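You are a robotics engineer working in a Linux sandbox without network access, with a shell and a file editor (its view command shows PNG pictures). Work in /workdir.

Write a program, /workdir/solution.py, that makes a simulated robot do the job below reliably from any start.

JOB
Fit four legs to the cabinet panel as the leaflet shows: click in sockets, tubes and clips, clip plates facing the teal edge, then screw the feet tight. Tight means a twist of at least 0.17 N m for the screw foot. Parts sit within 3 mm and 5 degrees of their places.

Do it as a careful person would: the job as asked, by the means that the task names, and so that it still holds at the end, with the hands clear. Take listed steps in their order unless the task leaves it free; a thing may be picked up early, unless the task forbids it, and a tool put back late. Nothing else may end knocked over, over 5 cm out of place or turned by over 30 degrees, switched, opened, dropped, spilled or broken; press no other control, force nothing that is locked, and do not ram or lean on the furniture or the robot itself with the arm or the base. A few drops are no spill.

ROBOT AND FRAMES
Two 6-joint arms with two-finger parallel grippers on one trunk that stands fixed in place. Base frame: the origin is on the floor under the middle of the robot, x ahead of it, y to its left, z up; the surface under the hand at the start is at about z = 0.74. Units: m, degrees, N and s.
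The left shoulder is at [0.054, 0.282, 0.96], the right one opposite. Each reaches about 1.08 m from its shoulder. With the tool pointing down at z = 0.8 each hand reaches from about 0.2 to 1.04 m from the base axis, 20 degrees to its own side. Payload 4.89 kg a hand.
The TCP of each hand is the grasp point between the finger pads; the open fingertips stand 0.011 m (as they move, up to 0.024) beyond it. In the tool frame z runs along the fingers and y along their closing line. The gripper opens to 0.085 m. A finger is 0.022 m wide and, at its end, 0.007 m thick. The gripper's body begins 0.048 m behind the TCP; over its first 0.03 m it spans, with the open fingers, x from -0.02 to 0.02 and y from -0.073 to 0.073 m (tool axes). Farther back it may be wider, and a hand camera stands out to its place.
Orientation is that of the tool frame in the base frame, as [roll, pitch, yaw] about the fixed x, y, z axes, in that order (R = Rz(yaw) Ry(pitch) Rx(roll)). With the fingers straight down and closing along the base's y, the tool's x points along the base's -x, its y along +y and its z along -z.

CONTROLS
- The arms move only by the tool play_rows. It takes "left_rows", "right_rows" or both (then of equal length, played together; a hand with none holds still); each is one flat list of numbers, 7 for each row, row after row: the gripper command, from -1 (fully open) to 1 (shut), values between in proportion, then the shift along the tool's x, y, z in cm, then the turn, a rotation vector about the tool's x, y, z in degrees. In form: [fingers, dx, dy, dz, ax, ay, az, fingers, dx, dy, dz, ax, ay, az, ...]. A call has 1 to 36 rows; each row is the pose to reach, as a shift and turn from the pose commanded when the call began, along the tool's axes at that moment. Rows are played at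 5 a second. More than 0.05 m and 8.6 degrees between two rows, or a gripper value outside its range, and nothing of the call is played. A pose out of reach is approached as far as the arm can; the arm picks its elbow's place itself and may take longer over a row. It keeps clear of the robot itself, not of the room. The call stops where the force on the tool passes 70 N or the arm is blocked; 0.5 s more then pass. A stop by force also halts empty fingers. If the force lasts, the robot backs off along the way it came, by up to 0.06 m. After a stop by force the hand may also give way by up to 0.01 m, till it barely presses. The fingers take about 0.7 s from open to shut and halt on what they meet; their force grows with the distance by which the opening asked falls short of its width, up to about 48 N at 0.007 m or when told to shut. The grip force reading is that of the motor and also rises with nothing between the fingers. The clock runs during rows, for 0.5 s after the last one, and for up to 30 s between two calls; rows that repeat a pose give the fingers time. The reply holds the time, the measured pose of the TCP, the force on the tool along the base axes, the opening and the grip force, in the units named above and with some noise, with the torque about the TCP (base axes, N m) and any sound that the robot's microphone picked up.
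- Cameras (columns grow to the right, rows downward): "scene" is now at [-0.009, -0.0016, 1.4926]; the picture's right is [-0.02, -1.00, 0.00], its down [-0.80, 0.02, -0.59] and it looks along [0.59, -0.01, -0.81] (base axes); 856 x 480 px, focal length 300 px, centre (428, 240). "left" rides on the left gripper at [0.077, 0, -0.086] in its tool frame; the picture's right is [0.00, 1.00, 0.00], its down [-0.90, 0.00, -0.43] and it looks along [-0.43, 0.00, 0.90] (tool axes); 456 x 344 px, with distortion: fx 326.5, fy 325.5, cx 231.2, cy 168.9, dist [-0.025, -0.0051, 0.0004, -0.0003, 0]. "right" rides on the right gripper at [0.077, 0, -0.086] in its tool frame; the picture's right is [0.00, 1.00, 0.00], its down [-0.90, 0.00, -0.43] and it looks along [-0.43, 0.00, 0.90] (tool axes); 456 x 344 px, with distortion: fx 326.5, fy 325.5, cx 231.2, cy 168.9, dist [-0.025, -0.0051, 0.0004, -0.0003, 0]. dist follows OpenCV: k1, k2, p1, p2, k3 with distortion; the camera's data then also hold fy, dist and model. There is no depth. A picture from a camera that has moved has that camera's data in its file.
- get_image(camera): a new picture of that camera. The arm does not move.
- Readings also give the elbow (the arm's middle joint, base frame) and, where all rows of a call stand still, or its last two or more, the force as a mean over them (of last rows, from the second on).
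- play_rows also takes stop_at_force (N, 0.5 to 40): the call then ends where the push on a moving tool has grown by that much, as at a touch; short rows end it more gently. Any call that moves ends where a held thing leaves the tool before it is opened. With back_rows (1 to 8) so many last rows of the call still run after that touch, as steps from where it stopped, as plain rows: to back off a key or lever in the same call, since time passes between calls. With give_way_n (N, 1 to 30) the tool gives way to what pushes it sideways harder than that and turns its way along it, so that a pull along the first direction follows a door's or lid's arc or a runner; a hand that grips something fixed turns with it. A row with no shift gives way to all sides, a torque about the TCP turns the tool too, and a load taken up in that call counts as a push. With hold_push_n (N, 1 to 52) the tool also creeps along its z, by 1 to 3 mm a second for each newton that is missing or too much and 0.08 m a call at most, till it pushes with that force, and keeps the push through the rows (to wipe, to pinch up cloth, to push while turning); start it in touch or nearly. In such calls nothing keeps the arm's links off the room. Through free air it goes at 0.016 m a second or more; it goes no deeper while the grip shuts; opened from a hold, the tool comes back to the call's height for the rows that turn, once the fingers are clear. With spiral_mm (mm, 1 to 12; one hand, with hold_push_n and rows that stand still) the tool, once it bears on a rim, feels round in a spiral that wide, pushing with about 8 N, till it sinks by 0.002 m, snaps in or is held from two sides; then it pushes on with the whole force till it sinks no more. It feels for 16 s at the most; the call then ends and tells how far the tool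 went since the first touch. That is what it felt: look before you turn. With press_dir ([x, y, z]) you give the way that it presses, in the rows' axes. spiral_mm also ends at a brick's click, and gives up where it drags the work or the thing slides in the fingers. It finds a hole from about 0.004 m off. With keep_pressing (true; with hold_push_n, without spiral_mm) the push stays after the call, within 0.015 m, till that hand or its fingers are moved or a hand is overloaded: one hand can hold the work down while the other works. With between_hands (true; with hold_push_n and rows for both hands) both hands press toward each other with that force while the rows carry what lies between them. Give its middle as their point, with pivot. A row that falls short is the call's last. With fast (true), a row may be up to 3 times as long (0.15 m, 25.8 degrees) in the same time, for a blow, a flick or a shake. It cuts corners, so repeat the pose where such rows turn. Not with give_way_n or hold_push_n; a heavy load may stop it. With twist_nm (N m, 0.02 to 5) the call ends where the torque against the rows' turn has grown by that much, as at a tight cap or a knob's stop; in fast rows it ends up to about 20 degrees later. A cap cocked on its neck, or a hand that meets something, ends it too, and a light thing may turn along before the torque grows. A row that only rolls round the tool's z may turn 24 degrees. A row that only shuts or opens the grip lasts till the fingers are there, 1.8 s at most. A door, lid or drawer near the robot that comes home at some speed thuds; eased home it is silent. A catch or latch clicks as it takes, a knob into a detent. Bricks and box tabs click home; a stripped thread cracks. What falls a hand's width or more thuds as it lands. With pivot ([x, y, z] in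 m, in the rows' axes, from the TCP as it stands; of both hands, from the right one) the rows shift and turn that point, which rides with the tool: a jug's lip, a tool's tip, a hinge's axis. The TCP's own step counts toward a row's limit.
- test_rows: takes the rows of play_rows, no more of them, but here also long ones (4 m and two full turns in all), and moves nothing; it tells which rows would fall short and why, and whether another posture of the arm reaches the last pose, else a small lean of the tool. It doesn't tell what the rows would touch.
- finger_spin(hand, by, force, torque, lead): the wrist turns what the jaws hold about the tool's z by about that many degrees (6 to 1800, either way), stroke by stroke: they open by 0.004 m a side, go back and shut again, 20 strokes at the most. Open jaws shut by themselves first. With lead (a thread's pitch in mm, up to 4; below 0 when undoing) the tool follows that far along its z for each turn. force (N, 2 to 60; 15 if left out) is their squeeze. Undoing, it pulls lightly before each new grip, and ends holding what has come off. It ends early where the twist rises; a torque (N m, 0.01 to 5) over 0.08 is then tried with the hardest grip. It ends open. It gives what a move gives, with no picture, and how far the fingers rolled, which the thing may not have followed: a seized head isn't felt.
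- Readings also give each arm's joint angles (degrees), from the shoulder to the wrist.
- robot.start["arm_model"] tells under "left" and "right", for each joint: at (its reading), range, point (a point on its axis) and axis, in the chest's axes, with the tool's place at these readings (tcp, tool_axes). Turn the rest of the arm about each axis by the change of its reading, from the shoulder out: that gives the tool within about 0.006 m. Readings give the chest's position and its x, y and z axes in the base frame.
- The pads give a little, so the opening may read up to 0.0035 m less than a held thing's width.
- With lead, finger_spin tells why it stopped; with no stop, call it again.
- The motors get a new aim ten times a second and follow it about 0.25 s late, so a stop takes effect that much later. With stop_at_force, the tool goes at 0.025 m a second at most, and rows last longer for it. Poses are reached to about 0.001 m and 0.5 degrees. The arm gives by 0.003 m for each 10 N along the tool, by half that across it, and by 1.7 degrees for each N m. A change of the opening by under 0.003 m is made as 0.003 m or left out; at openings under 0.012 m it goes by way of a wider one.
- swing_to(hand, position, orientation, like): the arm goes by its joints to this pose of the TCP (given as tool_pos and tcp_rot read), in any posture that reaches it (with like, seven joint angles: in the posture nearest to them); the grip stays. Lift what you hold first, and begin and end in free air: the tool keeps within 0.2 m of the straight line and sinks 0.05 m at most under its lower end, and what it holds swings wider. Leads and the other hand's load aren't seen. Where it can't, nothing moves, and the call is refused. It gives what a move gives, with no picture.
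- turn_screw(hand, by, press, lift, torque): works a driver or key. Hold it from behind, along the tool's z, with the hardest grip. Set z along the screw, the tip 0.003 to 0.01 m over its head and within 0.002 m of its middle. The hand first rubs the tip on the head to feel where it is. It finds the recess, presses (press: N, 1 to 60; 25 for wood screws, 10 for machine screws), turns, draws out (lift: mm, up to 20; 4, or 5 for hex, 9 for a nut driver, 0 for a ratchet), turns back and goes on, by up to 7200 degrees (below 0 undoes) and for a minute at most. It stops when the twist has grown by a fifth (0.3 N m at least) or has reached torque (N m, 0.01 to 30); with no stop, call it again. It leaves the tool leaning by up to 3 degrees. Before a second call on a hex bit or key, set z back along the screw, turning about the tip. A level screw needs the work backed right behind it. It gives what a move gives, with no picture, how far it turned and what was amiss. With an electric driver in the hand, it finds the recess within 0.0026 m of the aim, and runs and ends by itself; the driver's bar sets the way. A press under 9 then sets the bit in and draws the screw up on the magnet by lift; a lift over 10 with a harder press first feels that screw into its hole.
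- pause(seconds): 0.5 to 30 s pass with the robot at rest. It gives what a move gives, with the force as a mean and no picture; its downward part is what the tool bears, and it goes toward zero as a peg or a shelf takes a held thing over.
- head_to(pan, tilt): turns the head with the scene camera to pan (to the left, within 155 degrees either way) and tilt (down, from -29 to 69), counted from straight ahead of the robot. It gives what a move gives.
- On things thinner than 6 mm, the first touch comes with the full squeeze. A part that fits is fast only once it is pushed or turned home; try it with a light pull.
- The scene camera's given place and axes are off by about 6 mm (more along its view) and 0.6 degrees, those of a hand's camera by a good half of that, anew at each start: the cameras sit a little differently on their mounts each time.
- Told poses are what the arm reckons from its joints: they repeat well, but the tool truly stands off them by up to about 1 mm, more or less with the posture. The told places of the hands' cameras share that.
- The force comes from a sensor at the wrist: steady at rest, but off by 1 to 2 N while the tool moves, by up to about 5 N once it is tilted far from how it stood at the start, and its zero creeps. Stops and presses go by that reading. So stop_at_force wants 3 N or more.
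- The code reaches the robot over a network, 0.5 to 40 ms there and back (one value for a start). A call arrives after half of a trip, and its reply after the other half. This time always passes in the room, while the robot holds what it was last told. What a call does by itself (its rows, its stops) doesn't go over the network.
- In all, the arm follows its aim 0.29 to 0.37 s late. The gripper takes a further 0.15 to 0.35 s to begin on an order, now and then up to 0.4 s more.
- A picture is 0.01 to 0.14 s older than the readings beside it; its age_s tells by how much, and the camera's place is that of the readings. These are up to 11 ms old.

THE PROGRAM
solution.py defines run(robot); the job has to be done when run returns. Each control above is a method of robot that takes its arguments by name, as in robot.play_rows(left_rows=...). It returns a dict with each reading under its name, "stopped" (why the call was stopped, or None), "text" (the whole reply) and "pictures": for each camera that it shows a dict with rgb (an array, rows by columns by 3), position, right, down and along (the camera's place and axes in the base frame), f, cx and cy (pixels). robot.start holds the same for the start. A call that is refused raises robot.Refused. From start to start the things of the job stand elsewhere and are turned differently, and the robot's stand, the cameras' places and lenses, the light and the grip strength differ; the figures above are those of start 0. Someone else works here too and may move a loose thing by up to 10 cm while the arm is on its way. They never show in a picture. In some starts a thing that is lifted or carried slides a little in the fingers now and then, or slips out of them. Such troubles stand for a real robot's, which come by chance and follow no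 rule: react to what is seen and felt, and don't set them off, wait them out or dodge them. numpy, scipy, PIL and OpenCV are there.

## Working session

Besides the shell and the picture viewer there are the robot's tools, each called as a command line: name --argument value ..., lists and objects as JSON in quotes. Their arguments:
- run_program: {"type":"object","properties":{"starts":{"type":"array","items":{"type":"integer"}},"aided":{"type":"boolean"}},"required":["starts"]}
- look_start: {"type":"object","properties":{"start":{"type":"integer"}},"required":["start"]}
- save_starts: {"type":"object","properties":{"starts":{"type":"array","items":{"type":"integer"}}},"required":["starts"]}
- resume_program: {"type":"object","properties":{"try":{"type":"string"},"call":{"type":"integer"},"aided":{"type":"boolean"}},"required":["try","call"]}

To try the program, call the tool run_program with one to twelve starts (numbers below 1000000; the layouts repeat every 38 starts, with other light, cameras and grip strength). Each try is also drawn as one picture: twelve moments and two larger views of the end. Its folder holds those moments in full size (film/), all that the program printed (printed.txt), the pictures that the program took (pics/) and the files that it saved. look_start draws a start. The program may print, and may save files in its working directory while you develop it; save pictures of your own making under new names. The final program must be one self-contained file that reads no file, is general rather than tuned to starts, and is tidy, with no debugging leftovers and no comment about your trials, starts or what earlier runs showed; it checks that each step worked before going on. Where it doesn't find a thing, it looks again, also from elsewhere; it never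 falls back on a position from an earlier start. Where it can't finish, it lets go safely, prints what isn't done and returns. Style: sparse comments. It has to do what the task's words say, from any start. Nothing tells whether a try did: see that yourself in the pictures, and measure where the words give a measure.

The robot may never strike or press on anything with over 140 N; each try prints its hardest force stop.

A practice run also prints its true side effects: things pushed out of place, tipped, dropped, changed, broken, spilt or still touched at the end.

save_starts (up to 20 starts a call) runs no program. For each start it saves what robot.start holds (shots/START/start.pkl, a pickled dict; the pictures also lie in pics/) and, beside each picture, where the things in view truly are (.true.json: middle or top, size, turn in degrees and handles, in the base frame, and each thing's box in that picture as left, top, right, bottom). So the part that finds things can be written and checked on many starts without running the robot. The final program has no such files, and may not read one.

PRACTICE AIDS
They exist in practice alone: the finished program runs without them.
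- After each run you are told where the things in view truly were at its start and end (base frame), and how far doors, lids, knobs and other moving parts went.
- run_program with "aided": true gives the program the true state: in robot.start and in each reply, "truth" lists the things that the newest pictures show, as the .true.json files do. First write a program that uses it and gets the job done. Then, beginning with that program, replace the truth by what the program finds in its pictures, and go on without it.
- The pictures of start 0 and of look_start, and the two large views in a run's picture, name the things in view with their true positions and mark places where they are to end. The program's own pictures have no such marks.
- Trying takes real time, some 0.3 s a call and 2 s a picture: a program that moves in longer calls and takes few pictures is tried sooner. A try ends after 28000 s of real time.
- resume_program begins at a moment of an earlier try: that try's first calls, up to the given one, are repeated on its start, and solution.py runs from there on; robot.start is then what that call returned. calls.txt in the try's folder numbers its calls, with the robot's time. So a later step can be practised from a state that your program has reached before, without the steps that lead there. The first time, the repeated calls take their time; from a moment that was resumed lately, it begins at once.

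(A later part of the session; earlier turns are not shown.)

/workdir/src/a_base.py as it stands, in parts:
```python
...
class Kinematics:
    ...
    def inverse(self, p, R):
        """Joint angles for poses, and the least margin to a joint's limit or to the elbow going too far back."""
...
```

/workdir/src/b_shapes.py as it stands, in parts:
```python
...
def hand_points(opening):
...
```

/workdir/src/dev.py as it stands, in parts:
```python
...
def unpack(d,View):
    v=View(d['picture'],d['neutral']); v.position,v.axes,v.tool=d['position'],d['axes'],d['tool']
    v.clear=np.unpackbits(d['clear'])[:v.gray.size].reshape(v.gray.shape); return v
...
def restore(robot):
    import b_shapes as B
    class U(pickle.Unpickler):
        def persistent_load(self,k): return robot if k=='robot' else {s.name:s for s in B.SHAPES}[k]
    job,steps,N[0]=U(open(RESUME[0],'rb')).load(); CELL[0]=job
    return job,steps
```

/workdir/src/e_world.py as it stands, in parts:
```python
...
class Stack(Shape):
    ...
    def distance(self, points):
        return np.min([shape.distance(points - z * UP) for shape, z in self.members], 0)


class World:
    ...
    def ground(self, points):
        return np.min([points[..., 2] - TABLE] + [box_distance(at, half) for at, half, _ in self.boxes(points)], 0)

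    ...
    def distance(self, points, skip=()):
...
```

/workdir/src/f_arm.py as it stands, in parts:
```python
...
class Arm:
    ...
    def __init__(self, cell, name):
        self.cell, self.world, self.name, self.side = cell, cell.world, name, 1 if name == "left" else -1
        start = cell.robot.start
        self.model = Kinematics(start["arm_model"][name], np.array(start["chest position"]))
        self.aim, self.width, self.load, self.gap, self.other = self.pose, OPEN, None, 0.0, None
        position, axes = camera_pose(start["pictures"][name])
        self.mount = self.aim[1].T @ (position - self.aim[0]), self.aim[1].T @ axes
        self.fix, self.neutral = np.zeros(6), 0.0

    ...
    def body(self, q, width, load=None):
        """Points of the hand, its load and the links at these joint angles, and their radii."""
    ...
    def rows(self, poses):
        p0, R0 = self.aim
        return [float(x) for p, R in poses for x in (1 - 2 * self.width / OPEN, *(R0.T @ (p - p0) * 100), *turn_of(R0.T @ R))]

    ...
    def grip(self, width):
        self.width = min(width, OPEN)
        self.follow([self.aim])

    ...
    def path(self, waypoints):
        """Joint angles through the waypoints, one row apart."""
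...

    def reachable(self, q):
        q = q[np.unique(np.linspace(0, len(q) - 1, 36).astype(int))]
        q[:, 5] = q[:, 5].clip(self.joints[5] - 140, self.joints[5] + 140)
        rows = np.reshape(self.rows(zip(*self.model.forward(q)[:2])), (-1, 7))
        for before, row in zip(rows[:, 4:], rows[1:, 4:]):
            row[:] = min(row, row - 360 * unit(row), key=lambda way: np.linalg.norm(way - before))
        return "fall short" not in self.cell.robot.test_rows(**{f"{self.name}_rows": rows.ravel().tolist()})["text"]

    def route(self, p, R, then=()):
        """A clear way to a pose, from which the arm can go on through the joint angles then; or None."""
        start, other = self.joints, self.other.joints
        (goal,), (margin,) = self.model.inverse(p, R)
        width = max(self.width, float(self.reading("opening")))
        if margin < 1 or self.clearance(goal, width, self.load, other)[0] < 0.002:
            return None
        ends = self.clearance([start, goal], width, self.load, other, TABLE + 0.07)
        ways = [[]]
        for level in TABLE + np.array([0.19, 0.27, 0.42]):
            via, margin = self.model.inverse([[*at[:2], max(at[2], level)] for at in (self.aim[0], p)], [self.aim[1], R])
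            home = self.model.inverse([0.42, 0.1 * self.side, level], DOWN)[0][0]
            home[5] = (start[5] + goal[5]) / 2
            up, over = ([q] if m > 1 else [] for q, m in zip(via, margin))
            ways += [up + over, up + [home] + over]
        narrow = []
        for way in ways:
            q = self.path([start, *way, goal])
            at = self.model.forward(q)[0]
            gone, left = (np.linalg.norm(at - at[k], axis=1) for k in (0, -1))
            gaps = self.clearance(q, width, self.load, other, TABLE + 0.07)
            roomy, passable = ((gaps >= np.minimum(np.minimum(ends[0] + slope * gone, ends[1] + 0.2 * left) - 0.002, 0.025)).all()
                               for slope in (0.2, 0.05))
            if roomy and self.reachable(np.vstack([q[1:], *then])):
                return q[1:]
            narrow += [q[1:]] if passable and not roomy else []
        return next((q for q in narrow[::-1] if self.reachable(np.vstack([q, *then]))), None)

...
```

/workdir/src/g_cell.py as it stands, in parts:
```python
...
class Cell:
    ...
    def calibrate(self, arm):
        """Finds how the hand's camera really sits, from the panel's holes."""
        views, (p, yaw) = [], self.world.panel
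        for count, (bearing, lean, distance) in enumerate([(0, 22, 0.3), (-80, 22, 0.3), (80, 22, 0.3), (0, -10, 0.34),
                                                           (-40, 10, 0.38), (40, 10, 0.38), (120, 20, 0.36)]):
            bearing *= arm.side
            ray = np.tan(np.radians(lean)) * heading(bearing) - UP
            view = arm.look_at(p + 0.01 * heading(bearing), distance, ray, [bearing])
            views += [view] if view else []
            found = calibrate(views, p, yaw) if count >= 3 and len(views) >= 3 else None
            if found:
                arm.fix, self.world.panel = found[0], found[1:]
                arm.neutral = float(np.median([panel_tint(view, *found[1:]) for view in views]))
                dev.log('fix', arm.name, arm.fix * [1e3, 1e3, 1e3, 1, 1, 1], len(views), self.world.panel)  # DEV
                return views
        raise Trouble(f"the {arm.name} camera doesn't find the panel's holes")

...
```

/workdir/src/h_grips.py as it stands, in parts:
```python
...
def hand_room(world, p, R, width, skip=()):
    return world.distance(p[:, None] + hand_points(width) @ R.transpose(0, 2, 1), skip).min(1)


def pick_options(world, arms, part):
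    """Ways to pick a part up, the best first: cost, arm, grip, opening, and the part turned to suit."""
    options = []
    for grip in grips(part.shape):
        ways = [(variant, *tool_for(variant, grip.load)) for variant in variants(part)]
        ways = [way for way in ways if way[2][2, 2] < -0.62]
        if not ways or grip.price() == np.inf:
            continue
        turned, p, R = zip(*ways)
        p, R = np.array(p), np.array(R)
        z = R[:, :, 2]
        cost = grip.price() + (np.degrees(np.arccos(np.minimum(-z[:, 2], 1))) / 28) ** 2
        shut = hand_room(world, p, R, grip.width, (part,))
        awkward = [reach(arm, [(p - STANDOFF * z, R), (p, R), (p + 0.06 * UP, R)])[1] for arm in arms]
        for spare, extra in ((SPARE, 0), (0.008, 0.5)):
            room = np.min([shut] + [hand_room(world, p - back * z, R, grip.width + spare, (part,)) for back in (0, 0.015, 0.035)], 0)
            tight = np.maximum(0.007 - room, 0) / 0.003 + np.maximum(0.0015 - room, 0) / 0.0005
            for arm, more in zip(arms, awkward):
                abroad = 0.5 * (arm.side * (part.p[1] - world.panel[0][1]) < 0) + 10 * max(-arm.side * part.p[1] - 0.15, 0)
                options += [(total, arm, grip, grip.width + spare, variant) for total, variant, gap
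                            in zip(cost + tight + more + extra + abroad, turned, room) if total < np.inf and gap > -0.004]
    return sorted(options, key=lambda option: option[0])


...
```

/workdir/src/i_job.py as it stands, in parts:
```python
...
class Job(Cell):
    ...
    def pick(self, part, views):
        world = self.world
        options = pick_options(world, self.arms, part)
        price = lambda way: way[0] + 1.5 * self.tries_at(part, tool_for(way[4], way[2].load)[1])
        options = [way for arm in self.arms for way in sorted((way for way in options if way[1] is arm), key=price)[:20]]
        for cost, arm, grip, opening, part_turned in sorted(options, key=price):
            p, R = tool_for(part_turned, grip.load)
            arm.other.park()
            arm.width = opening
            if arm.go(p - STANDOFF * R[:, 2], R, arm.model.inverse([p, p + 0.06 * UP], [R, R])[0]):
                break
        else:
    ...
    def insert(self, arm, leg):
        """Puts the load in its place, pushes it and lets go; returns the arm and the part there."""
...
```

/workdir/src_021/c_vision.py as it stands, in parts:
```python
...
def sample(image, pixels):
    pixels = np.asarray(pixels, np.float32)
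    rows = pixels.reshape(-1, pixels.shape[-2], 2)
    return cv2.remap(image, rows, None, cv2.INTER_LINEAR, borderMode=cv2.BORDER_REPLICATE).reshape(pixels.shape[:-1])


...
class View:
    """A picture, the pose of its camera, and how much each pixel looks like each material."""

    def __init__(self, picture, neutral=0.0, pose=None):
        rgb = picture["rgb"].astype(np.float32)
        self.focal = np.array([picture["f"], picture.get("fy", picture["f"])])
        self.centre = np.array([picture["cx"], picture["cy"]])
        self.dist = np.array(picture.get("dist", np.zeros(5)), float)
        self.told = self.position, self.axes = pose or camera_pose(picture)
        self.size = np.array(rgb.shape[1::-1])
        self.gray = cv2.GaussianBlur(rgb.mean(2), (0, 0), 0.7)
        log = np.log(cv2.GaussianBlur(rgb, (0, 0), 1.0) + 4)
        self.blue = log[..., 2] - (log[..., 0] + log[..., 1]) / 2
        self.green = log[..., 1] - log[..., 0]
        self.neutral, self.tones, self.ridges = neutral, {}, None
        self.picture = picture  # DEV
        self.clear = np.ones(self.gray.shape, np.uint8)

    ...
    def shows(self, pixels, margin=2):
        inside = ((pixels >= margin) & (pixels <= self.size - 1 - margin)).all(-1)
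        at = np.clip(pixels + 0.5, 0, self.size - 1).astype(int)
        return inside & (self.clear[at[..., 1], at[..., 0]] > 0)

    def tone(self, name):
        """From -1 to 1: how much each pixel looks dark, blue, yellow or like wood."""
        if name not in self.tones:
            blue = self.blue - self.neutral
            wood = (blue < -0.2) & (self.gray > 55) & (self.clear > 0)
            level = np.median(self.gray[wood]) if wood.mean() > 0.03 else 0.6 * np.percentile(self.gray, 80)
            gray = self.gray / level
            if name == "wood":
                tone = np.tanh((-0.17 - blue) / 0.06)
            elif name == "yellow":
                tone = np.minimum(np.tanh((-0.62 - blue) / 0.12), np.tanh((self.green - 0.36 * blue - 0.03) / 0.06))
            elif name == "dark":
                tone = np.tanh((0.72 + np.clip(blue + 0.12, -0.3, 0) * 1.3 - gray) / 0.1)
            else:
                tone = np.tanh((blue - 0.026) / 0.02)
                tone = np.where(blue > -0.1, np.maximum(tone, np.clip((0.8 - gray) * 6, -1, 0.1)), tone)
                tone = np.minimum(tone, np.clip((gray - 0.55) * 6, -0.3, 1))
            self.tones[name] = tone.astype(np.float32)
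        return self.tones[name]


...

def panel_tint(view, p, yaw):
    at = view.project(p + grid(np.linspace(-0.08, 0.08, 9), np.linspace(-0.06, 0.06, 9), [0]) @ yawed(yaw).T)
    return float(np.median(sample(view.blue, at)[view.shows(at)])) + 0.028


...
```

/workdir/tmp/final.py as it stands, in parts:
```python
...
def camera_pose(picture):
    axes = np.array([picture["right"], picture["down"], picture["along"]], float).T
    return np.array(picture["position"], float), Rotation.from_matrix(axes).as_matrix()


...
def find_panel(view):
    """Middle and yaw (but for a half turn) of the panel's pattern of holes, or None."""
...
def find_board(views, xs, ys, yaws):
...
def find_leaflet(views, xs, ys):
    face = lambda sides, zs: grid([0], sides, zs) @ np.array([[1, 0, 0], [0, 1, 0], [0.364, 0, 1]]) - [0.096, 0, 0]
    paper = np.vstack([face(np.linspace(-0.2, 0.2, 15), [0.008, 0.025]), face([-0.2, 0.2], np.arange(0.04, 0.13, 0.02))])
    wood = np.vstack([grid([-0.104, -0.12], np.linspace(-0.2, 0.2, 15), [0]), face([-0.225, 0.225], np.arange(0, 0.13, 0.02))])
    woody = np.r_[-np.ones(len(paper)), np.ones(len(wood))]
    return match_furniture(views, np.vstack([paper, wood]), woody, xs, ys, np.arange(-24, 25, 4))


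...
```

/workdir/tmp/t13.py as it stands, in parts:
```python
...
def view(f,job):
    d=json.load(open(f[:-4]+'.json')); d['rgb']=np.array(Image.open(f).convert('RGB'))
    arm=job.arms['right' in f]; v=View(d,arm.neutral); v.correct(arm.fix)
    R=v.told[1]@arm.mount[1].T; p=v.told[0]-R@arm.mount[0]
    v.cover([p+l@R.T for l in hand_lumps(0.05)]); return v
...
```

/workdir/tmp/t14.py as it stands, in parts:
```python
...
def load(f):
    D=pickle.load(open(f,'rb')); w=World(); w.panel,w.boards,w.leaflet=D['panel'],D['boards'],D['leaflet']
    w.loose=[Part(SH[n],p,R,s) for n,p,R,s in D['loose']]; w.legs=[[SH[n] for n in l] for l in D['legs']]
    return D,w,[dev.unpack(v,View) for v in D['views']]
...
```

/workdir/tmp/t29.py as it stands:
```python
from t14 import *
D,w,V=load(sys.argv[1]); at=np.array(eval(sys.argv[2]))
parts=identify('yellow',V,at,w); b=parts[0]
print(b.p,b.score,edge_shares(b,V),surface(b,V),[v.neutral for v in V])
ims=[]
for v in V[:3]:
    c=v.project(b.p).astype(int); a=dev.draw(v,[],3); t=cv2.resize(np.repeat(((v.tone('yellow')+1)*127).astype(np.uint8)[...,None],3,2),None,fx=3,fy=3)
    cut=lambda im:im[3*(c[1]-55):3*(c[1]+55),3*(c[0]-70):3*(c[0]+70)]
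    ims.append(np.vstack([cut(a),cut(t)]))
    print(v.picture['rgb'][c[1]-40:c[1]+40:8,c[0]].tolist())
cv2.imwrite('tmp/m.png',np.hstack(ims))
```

View /workdir/tmp/m.png

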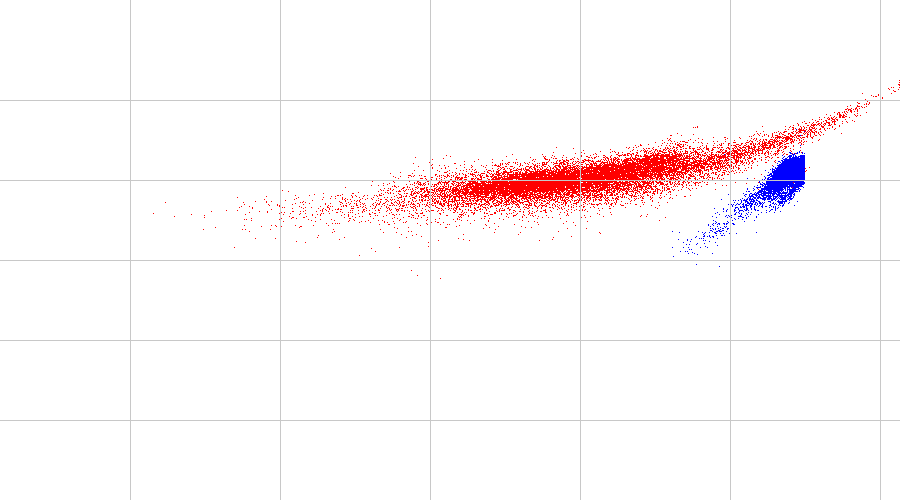

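```bash
cd /workdir && python - <<'EOF'
import sys; sys.path.insert(0,'tmp'); from ed import *
sub('c_vision.py','def __init__(self, picture, neutral=0.0, pose=None):','def __init__(self, picture, neutral=(0.0, 0.0), pose=None):')
sub('c_vision.py','blue = self.blue - self.neutral\n','blue, green = self.blue - self.neutral[0], self.green - self.neutral[1]\n')
sub('c_vision.py','np.tanh((self.green - 0.36 * blue - 0.03) / 0.06)','np.tanh((green - 0.36 * blue - 0.04) / 0.06)')
sub('c_vision.py','''def panel_tint(view, p, yaw):
''','''def panel_tint(view, p, yaw):
    """The camera's colour cast in blue and green, from the nearly white panel."""
''')
sub('c_vision.py','return float(np.median(sample(view.blue, at)[view.shows(at)])) + 0.028','return np.median([sample(image, at)[view.shows(at)] for image in (view.blue, view.green)], 1) + [0.028, 0]')
sub('f_arm.py','self.fix, self.neutral = np.zeros(6), 0.0','self.fix, self.neutral = np.zeros(6), np.zeros(2)')
sub('g_cell.py','arm.neutral = float(np.median([panel_tint(view, *found[1:]) for view in views]))','arm.neutral = np.median([panel_tint(view, *found[1:]) for view in views], 0)')
sub('g_cell.py',"len(views), self.world.panel)  # DEV","len(views), self.world.panel, arm.neutral)  # DEV")
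sub('dev.py',"v=View(d['picture'],d['neutral']);","n=d['neutral']; v=View(d['picture'],n if np.ndim(n) else (n,0.8*n));")
sub('dev.py',"CELL[0]=job\n","CELL[0]=job\n    for a in job.arms: a.neutral=a.neutral if np.ndim(a.neutral) else np.array([1,0.8])*a.neutral\n")
sub('f_arm.py','''    def reachable(self, q):
        q = q[np.unique(np.linspace(0, len(q) - 1, 36).astype(int))]
''','''    def reachable(self, q, then):
        q = np.vstack([q[np.unique(np.linspace(0, len(q) - 1, 36 - len(then)).astype(int))], *then])
''')
sub('f_arm.py','self.reachable(np.vstack([q[1:], *then]))','self.reachable(q[1:], then)')
sub('f_arm.py','self.reachable(np.vstack([q, *then]))','self.reachable(q, then)')
EOF
python tmp/t29.py runs/035_start37/stock_0421.pkl '[0.749,0.345,0.76]' | head -1; sed -n '612,615p' runs/035_start34/calls.txt | cut -c1-400; ls runs/035_start34/pics | grep -E "^6(0|1)|^1[0-9][0-9]" | tail -5; ls runs/035_start34 | grep -E "_0(59|60|61)"
```

```text
[0.749 0.345 0.748] 0.18087133674531483 [0.853 0.817 0.927] (np.float32(0.68997914), np.float64(0.0872788864617265)) [(-0.2825264753103256, -0.22602118024826048), (-0.2825264753103256, -0.22602118024826048), (-0.2825264753103256, -0.22602118024826048)]
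612 1045.8 s play_rows
613 1047.8 s play_rows
614 1048.7 s play_rows
615 1050.3 s play_rows
607_left.png
610_left.json
610_left.png
618_left.json
618_left.png
over_0601.pkl
step_0601.pkl
stock_0607.pkl
```

```bash
cd /workdir && cat > tmp/t32.py <<'EOF'
from t14 import *
d='runs/035_start34'
dev.RESUME[0]=d+'/step_0601.pkl'; dev.F[0]=open('/dev/null','w')
job,_=dev.restore(object())
D,w,V=load(d+'/stock_0607.pkl')
part=min(w.loose,key=lambda p:np.linalg.norm(p.p-[0.427,0.19,0.757])); print(part.p,part.axis)
import json; j=json.load(open(d+'/pics/610_left.json')); cp,ca=camera_pose(j); arm=job.arms[0]
R=ca@arm.mount[1].T; p=cp-R@arm.mount[0]; print('standoff',p,'x',R[:,0],'y',R[:,1],'z',R[:,2])
for go in (0.052,0.07):
  P=p+go*R[:,2]; pts=P+hand_points(0.065)@R.T
  for name,dist in [('ground',w.ground(pts)),('part',part.distance(pts))]+[(f.shape.name+str(f.p.round(2)),f.distance(pts)) for f in w.fitted+w.loose if f is not part]:
    if dist.min()<0.025: print(go,name,dist.min().round(4),hand_points(0.065)[dist.argmin()])
EOF
python tmp/t32.py
```

```text
[0.427 0.19  0.758] [-0.123 -0.85   0.512]
standoff [0.635 0.392 0.872] x [-0.255 -0.967 -0.007] y [-0.967  0.255 -0.001] z [ 0.002  0.007 -1.   ]
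0.07 ground 0.0088 [ 0.011 -0.033  0.018]
```

View /workdir/runs/035_start34/pics/610_left.png

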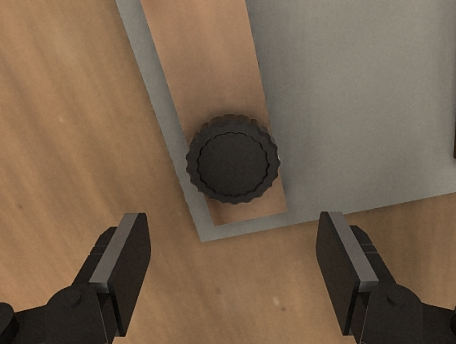

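```bash
cd /workdir && cat > tmp/t32.py <<'EOF'
from t14 import *
import json
d='runs/035_start34'
dev.RESUME[0]=d+'/step_0601.pkl'; dev.F[0]=open('/dev/null','w')
job,_=dev.restore(object())
D,w,V=load(d+'/stock_0607.pkl')
part=min(w.loose,key=lambda p:np.linalg.norm(p.p-[0.427,0.19,0.757])); print(part.p,part.axis)
arm=job.arms[0]
for f in sorted(glob.glob(d+'/pics/*_left.json')):
 cp,ca=camera_pose(json.load(open(f)))
 R=ca@arm.mount[1].T; p=cp-R@arm.mount[0]
 if np.linalg.norm(p+0.07*R[:,2]-part.p)>0.03: continue
 print(f,'standoff',p,'x',R[:,0],'y',R[:,1],'z',R[:,2])
 for go in (0.052,0.07):
  P=p+go*R[:,2]; pts=P+hand_points(0.065)@R.T
  for name,dist in [('ground',w.ground(pts)),('part',part.distance(pts))]+[(f.shape.name+str(f.p.round(2)),f.distance(pts)) for f in w.fitted+w.loose if f is not part]:
    if dist.min()<0.02: print('  ',go,name,dist.min().round(4),hand_points(0.065)[dist.argmin()])
  q=arm.model.inverse(P,R)[0]; b,r=arm.body(q,0.065); print('   links',(w.distance(b)-r)[0,-7:])
EOF
python tmp/t32.py
```

```text
[0.427 0.19  0.758] [-0.123 -0.85   0.512]
runs/035_start34/pics/664_left.json standoff [0.419 0.137 0.837] x [0.127 0.865 0.485] y [ 0.989 -0.147  0.003] z [ 0.074  0.479 -0.875]
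   0.052 part 0.0093 [0.004 0.033 0.018]
   0.052 tube[0.38 0.07 0.8 ] -0.0005 [-0.055 -0.011 -0.08 ]
   links [0.099 0.089 0.078 0.057 0.037 0.053 0.038]
   0.07 ground 0.0143 [-0.011 -0.04   0.018]
   0.07 part 0.0068 [0.004 0.033 0.018]
   0.07 tube[0.38 0.07 0.8 ] 0.0008 [-0.055 -0.022 -0.08 ]
   links [0.083 0.073 0.062 0.042 0.057 0.042 0.029]
runs/035_start34/pics/679_left.json standoff [0.419 0.138 0.837] x [0.131 0.868 0.48 ] y [ 0.989 -0.149 -0.001] z [ 0.07   0.474 -0.878]
   0.052 part 0.0088 [0.004 0.033 0.018]
   0.052 tube[0.38 0.07 0.8 ] 0.0003 [-0.055 -0.011 -0.08 ]
   links [0.1   0.089 0.079 0.058 0.037 0.054 0.039]
   0.07 ground 0.0143 [-0.011  0.04   0.018]
   0.07 part 0.0068 [-0.004  0.033  0.01 ]
   0.07 tube[0.38 0.07 0.8 ] 0.0015 [-0.055 -0.011 -0.093]
   links [0.083 0.073 0.063 0.042 0.059 0.043 0.03 ]
runs/035_start34/pics/695_left.json standoff [0.431 0.223 0.834] x [ 0.141  0.95  -0.279] y [ 0.989 -0.146  0.004] z [-0.037 -0.276 -0.96 ]
   0.052 ground 0.0118 [ 0.011 -0.04   0.018]
   0.052 part 0.011 [-0.011  0.033  0.018]
   links [0.095 0.093 0.092 0.069 0.046 0.116 0.089]
   0.07 ground 0.0018 [ 0.011 -0.04   0.01 ]
   0.07 part 0.0105 [-0.011 -0.033  0.003]
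   links [0.077 0.076 0.075 0.051 0.125 0.098 0.071]
```

```bash
cd /workdir && python - <<'EOF'
import sys; sys.path.insert(0,'tmp'); from ed import *
sub('h_grips.py','''    return world.distance(p[:, None] + hand_points(width) @ R.transpose(0, 2, 1), skip).min(1)
''','''    """The hand's least gap to the room at each pose, with a margin round its body."""
    points = hand_points(width)
    return (world.distance(p[:, None] + points @ R.transpose(0, 2, 1), skip) - 0.005 * (points[:, 2] < -0.045)).min(1)
''')
sub('h_grips.py','''            room = np.min([shut] + [hand_room(world, p - back * z, R, grip.width + spare, (part,)) for back in (0, 0.015, 0.035)], 0)
''','''            coming = [hand_room(world, p - back * z, R, grip.width + spare, (part,)) for back in (0, 0.015, 0.032, 0.05)]
            room = np.min([shut] + coming, 0)
''')
sub('i_job.py','way[0] + 1.5 * self.tries_at','way[0] + 2.5 * self.tries_at')
EOF
df -h /workdir | tail -1; du -sh runs shots
```

```text
/dev/vda        252G  5.4G   76G   7% /
3.7G	runs
117M	shots
```

save_starts --starts '[1000,1001,1002,1003,1004,1005,1006,1007,1008,1009,1010,1011,1012,1013,1014,1015,1016,1017,1018,1019]'

```text
shots/1000: start.pkl, pics/000_scene.true.json, pics/000_right.true.json, pics/000_left.true.json
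shots/1001: start.pkl, pics/000_scene.true.json, pics/000_right.true.json, pics/000_left.true.json
shots/1002: start.pkl, pics/000_scene.true.json, pics/000_right.true.json, pics/000_left.true.json
shots/1003: start.pkl, pics/000_scene.true.json, pics/000_right.true.json, pics/000_left.true.json
shots/1004: start.pkl, pics/000_scene.true.json, pics/000_right.true.json, pics/000_left.true.json
shots/1005: start.pkl, pics/000_scene.true.json, pics/000_right.true.json, pics/000_left.true.json
shots/1006: start.pkl, pics/000_scene.true.json, pics/000_right.true.json, pics/000_left.true.json
shots/1007: start.pkl, pics/000_scene.true.json, pics/000_right.true.json, pics/000_left.true.json
shots/1008: start.pkl, pics/000_scene.true.json, pics/000_right.true.json, pics/000_left.true.json
shots/1009: start.pkl, pics/000_scene.true.json, pics/000_right.true.json, pics/000_left.true.json
shots/1010: start.pkl, pics/000_scene.true.json, pics/000_right.true.json, pics/000_left.true.json
shots/1011: start.pkl, pics/000_scene.true.json, pics/000_right.true.json, pics/000_left.true.json
shots/1012: start.pkl, pics/000_scene.true.json, pics/000_right.true.json, pics/000_left.true.json
shots/1013: start.pkl, pics/000_scene.true.json, pics/000_right.true.json, pics/000_left.true.json
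shots/1014: start.pkl, pics/000_scene.true.json, pics/000_right.true.json, pics/000_left.true.json
shots/1015: start.pkl, pics/000_scene.true.json, pics/000_right.true.json, pics/000_left.true.json
shots/1016: start.pkl, pics/000_scene.true.json, pics/000_right.true.json, pics/000_left.true.json
shots/1017: start.pkl, pics/000_scene.true.json, pics/000_right.true.json, pics/000_left.true.json
shots/1018: start.pkl, pics/000_scene.true.json, pics/000_right.true.json, pics/000_left.true.json
shots/1019: start.pkl, pics/000_scene.true.json, pics/000_right.true.json, pics/000_left.true.json
```

save_starts --starts '[1020,1021,1022,1023,1024,1025,1026,1027,1028,1029,1030,1031,1032,1033,1034,1035,1036,1037,1038,1039]'

```text
shots/1020: start.pkl, pics/000_scene.true.json, pics/000_right.true.json, pics/000_left.true.json
shots/1021: start.pkl, pics/000_scene.true.json, pics/000_right.true.json, pics/000_left.true.json
shots/1022: start.pkl, pics/000_scene.true.json, pics/000_right.true.json, pics/000_left.true.json
shots/1023: start.pkl, pics/000_scene.true.json, pics/000_right.true.json, pics/000_left.true.json
shots/1024: start.pkl, pics/000_scene.true.json, pics/000_right.true.json, pics/000_left.true.json
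shots/1025: start.pkl, pics/000_scene.true.json, pics/000_right.true.json, pics/000_left.true.json
shots/1026: start.pkl, pics/000_scene.true.json, pics/000_right.true.json, pics/000_left.true.json
shots/1027: start.pkl, pics/000_scene.true.json, pics/000_right.true.json, pics/000_left.true.json
shots/1028: start.pkl, pics/000_scene.true.json, pics/000_right.true.json, pics/000_left.true.json
shots/1029: start.pkl, pics/000_scene.true.json, pics/000_right.true.json, pics/000_left.true.json
shots/1030: start.pkl, pics/000_scene.true.json, pics/000_right.true.json, pics/000_left.true.json
shots/1031: start.pkl, pics/000_scene.true.json, pics/000_right.true.json, pics/000_left.true.json
shots/1032: start.pkl, pics/000_scene.true.json, pics/000_right.true.json, pics/000_left.true.json
shots/1033: start.pkl, pics/000_scene.true.json, pics/000_right.true.json, pics/000_left.true.json
shots/1034: start.pkl, pics/000_scene.true.json, pics/000_right.true.json, pics/000_left.true.json
shots/1035: start.pkl, pics/000_scene.true.json, pics/000_right.true.json, pics/000_left.true.json
shots/1036: start.pkl, pics/000_scene.true.json, pics/000_right.true.json, pics/000_left.true.json
shots/1037: start.pkl, pics/000_scene.true.json, pics/000_right.true.json, pics/000_left.true.json
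shots/1038: start.pkl, pics/000_scene.true.json, pics/000_right.true.json, pics/000_left.true.json
shots/1039: start.pkl, pics/000_scene.true.json, pics/000_right.true.json, pics/000_left.true.json
```

save_starts --starts '[1040,1041,1042,1043,1044,1045,1046,1047,1048,1049,1050,1051,1052,1053,1054,1055,1056,1057,1058,1059]'

```text
shots/1040: start.pkl, pics/000_scene.true.json, pics/000_right.true.json, pics/000_left.true.json
shots/1041: start.pkl, pics/000_scene.true.json, pics/000_right.true.json, pics/000_left.true.json
shots/1042: start.pkl, pics/000_scene.true.json, pics/000_right.true.json, pics/000_left.true.json
shots/1043: start.pkl, pics/000_scene.true.json, pics/000_right.true.json, pics/000_left.true.json
shots/1044: start.pkl, pics/000_scene.true.json, pics/000_right.true.json, pics/000_left.true.json
shots/1045: start.pkl, pics/000_scene.true.json, pics/000_right.true.json, pics/000_left.true.json
shots/1046: start.pkl, pics/000_scene.true.json, pics/000_right.true.json, pics/000_left.true.json
shots/1047: start.pkl, pics/000_scene.true.json, pics/000_right.true.json, pics/000_left.true.json
shots/1048: start.pkl, pics/000_scene.true.json, pics/000_right.true.json, pics/000_left.true.json
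shots/1049: start.pkl, pics/000_scene.true.json, pics/000_right.true.json, pics/000_left.true.json
shots/1050: start.pkl, pics/000_scene.true.json, pics/000_right.true.json, pics/000_left.true.json
shots/1051: start.pkl, pics/000_scene.true.json, pics/000_right.true.json, pics/000_left.true.json
shots/1052: start.pkl, pics/000_scene.true.json, pics/000_right.true.json, pics/000_left.true.json
shots/1053: start.pkl, pics/000_scene.true.json, pics/000_right.true.json, pics/000_left.true.json
shots/1054: start.pkl, pics/000_scene.true.json, pics/000_right.true.json, pics/000_left.true.json
shots/1055: start.pkl, pics/000_scene.true.json, pics/000_right.true.json, pics/000_left.true.json
shots/1056: start.pkl, pics/000_scene.true.json, pics/000_right.true.json, pics/000_left.true.json
shots/1057: start.pkl, pics/000_scene.true.json, pics/000_right.true.json, pics/000_left.true.json
shots/1058: start.pkl, pics/000_scene.true.json, pics/000_right.true.json, pics/000_left.true.json
shots/1059: start.pkl, pics/000_scene.true.json, pics/000_right.true.json, pics/000_left.true.json
```

save_starts --starts '[1060,1061,1062,1063,1064,1065,1066,1067,1068,1069,1070,1071,1072,1073,1074,1075,1076,1077,1078,1079]'

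```text
shots/1060: start.pkl, pics/000_scene.true.json, pics/000_right.true.json, pics/000_left.true.json
shots/1061: start.pkl, pics/000_scene.true.json, pics/000_right.true.json, pics/000_left.true.json
shots/1062: start.pkl, pics/000_scene.true.json, pics/000_right.true.json, pics/000_left.true.json
shots/1063: start.pkl, pics/000_scene.true.json, pics/000_right.true.json, pics/000_left.true.json
shots/1064: start.pkl, pics/000_scene.true.json, pics/000_right.true.json, pics/000_left.true.json
shots/1065: start.pkl, pics/000_scene.true.json, pics/000_right.true.json, pics/000_left.true.json
shots/1066: start.pkl, pics/000_scene.true.json, pics/000_right.true.json, pics/000_left.true.json
shots/1067: start.pkl, pics/000_scene.true.json, pics/000_right.true.json, pics/000_left.true.json
shots/1068: start.pkl, pics/000_scene.true.json, pics/000_right.true.json, pics/000_left.true.json
shots/1069: start.pkl, pics/000_scene.true.json, pics/000_right.true.json, pics/000_left.true.json
shots/1070: start.pkl, pics/000_scene.true.json, pics/000_right.true.json, pics/000_left.true.json
shots/1071: start.pkl, pics/000_scene.true.json, pics/000_right.true.json, pics/000_left.true.json
shots/1072: start.pkl, pics/000_scene.true.json, pics/000_right.true.json, pics/000_left.true.json
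shots/1073: start.pkl, pics/000_scene.true.json, pics/000_right.true.json, pics/000_left.true.json
shots/1074: start.pkl, pics/000_scene.true.json, pics/000_right.true.json, pics/000_left.true.json
shots/1075: start.pkl, pics/000_scene.true.json, pics/000_right.true.json, pics/000_left.true.json
shots/1076: start.pkl, pics/000_scene.true.json, pics/000_right.true.json, pics/000_left.true.json
shots/1077: start.pkl, pics/000_scene.true.json, pics/000_right.true.json, pics/000_left.true.json
shots/1078: start.pkl, pics/000_scene.true.json, pics/000_right.true.json, pics/000_left.true.json
shots/1079: start.pkl, pics/000_scene.true.json, pics/000_right.true.json, pics/000_left.true.json
```

save_starts --starts '[1080,1081,1082,1083,1084,1085,1086,1087,1088,1089,1090,1091,1092,1093,1094,1095,1096,1097,1098,1099]'

```text
shots/1080: start.pkl, pics/000_scene.true.json, pics/000_right.true.json, pics/000_left.true.json
shots/1081: start.pkl, pics/000_scene.true.json, pics/000_right.true.json, pics/000_left.true.json
shots/1082: start.pkl, pics/000_scene.true.json, pics/000_right.true.json, pics/000_left.true.json
shots/1083: start.pkl, pics/000_scene.true.json, pics/000_right.true.json, pics/000_left.true.json
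shots/1084: start.pkl, pics/000_scene.true.json, pics/000_right.true.json, pics/000_left.true.json
shots/1085: start.pkl, pics/000_scene.true.json, pics/000_right.true.json, pics/000_left.true.json
shots/1086: start.pkl, pics/000_scene.true.json, pics/000_right.true.json, pics/000_left.true.json
shots/1087: start.pkl, pics/000_scene.true.json, pics/000_right.true.json, pics/000_left.true.json
shots/1088: start.pkl, pics/000_scene.true.json, pics/000_right.true.json, pics/000_left.true.json
shots/1089: start.pkl, pics/000_scene.true.json, pics/000_right.true.json, pics/000_left.true.json
shots/1090: start.pkl, pics/000_scene.true.json, pics/000_right.true.json, pics/000_left.true.json
shots/1091: start.pkl, pics/000_scene.true.json, pics/000_right.true.json, pics/000_left.true.json
shots/1092: start.pkl, pics/000_scene.true.json, pics/000_right.true.json, pics/000_left.true.json
shots/1093: start.pkl, pics/000_scene.true.json, pics/000_right.true.json, pics/000_left.true.json
shots/1094: start.pkl, pics/000_scene.true.json, pics/000_right.true.json, pics/000_left.true.json
shots/1095: start.pkl, pics/000_scene.true.json, pics/000_right.true.json, pics/000_left.true.json
shots/1096: start.pkl, pics/000_scene.true.json, pics/000_right.true.json, pics/000_left.true.json
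shots/1097: start.pkl, pics/000_scene.true.json, pics/000_right.true.json, pics/000_left.true.json
shots/1098: start.pkl, pics/000_scene.true.json, pics/000_right.true.json, pics/000_left.true.json
shots/1099: start.pkl, pics/000_scene.true.json, pics/000_right.true.json, pics/000_left.true.json
```

```bash
cd /workdir && cat > tmp/t33.py <<'EOF'
from t14 import *
import os
S=sorted(map(int,os.listdir('shots'))); rows=[]; bad=[]
for s in S:
    st=pickle.load(open(f'shots/{s}/start.pkl','rb'))
    for cam in ('left','right'):
        v=View(st['pictures'][cam]); rgb=st['pictures'][cam]['rgb'].astype(np.float32)
        b0=np.percentile(v.blue[v.gray>50],92); wood=(v.blue<b0-0.25)&(v.gray>30)
        if wood.mean()<0.03: continue
        g=rgb.mean(2); hp=np.abs(g-cv2.GaussianBlur(g,(0,0),1.2))
        a=np.percentile(np.abs(cv2.Sobel(g,cv2.CV_32F,1,0))[230:],99.7)/np.percentile(np.abs(cv2.Sobel(cv2.GaussianBlur(g,(0,0),2),cv2.CV_32F,1,0))[230:],99.7)
        rows.append((s,np.median(v.gray[wood]),np.median(v.blue[wood]),np.median(v.green[wood]),np.median(hp[wood])/np.median(v.gray[wood])*100,a,np.median(v.gray[320:,:30])/np.median(v.gray[wood])))
    if s>=1000:
        scene=View(st['pictures']['scene']); P=find_panel(scene)
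        if not P: bad.append((s,'panel')); continue
        p=P[0]; scene.neutral=panel_tint(scene,*P)
        B=[find_board([scene],p[0]+np.arange(-0.18,0.18,0.015),p[1]+sd*np.arange(0.24,0.45,0.015),np.arange(-15,16,5)) for sd in (1,-1)]
        L=find_leaflet([scene],p[0]+np.arange(0.2,0.5,0.015),p[1]+np.arange(-0.2,0.2,0.02))
        if min(B[0][2],B[1][2])<0.4 or L[2]<0.6: bad.append((s,round(B[0][2],2),round(B[1][2],2),round(L[2],2)))
R=np.array(rows); old=R[:,0]<38
for k,n in enumerate(['level','blue','green','noise','sharp','black'],1):
    o=np.argsort(R[:,k]); print(n,'tried range',R[old,k].min().round(2),R[old,k].max().round(2),'low',[(int(R[i,0]),float(R[i,k].round(2))) for i in o[:4]],'high',[(int(R[i,0]),float(R[i,k].round(2))) for i in o[-4:]])
print([tuple(x if isinstance(x,str) else float(x) for x in b) for b in bad])
EOF
time python tmp/t33.py
```

```text
level tried range 69.7 138.67 low [(8, 69.7), (1066, 77.98), (22, 78.06), (1027, 79.54)] high [(1019, 144.71), (1045, 147.87), (1052, 149.36), (1089, 156.37)]
blue tried range -0.61 -0.22 low [(37, -0.61), (6, -0.5), (0, -0.49), (1067, -0.49)] high [(1064, -0.25), (1078, -0.25), (1084, -0.24), (16, -0.22)]
green tried range -0.44 -0.13 low [(37, -0.44), (1067, -0.32), (1049, -0.31), (1045, -0.3)] high [(1092, -0.14), (1081, -0.14), (16, -0.13), (1093, -0.11)]
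noise tried range 0.43 1.45 low [(1035, 0.4), (1024, 0.42), (1060, 0.42), (23, 0.43)] high [(18, 1.45), (1008, 1.48), (1065, 1.56), (1069, 1.57)]
sharp tried range 1.75 3.09 low [(1029, 1.65), (1094, 1.69), (1034, 1.73), (1088, 1.73)] high [(1007, 3.17), (1086, 3.2), (1003, 3.26), (1089, 3.35)]
black tried range 0.13 0.33 low [(11, 0.13), (1068, 0.13), (1095, 0.14), (1032, 0.14)] high [(1081, 0.32), (1023, 0.32), (23, 0.33), (1024, 0.34)]
[]
real	0m21.633s
user	0m21.262s
sys	0m0.412s
```

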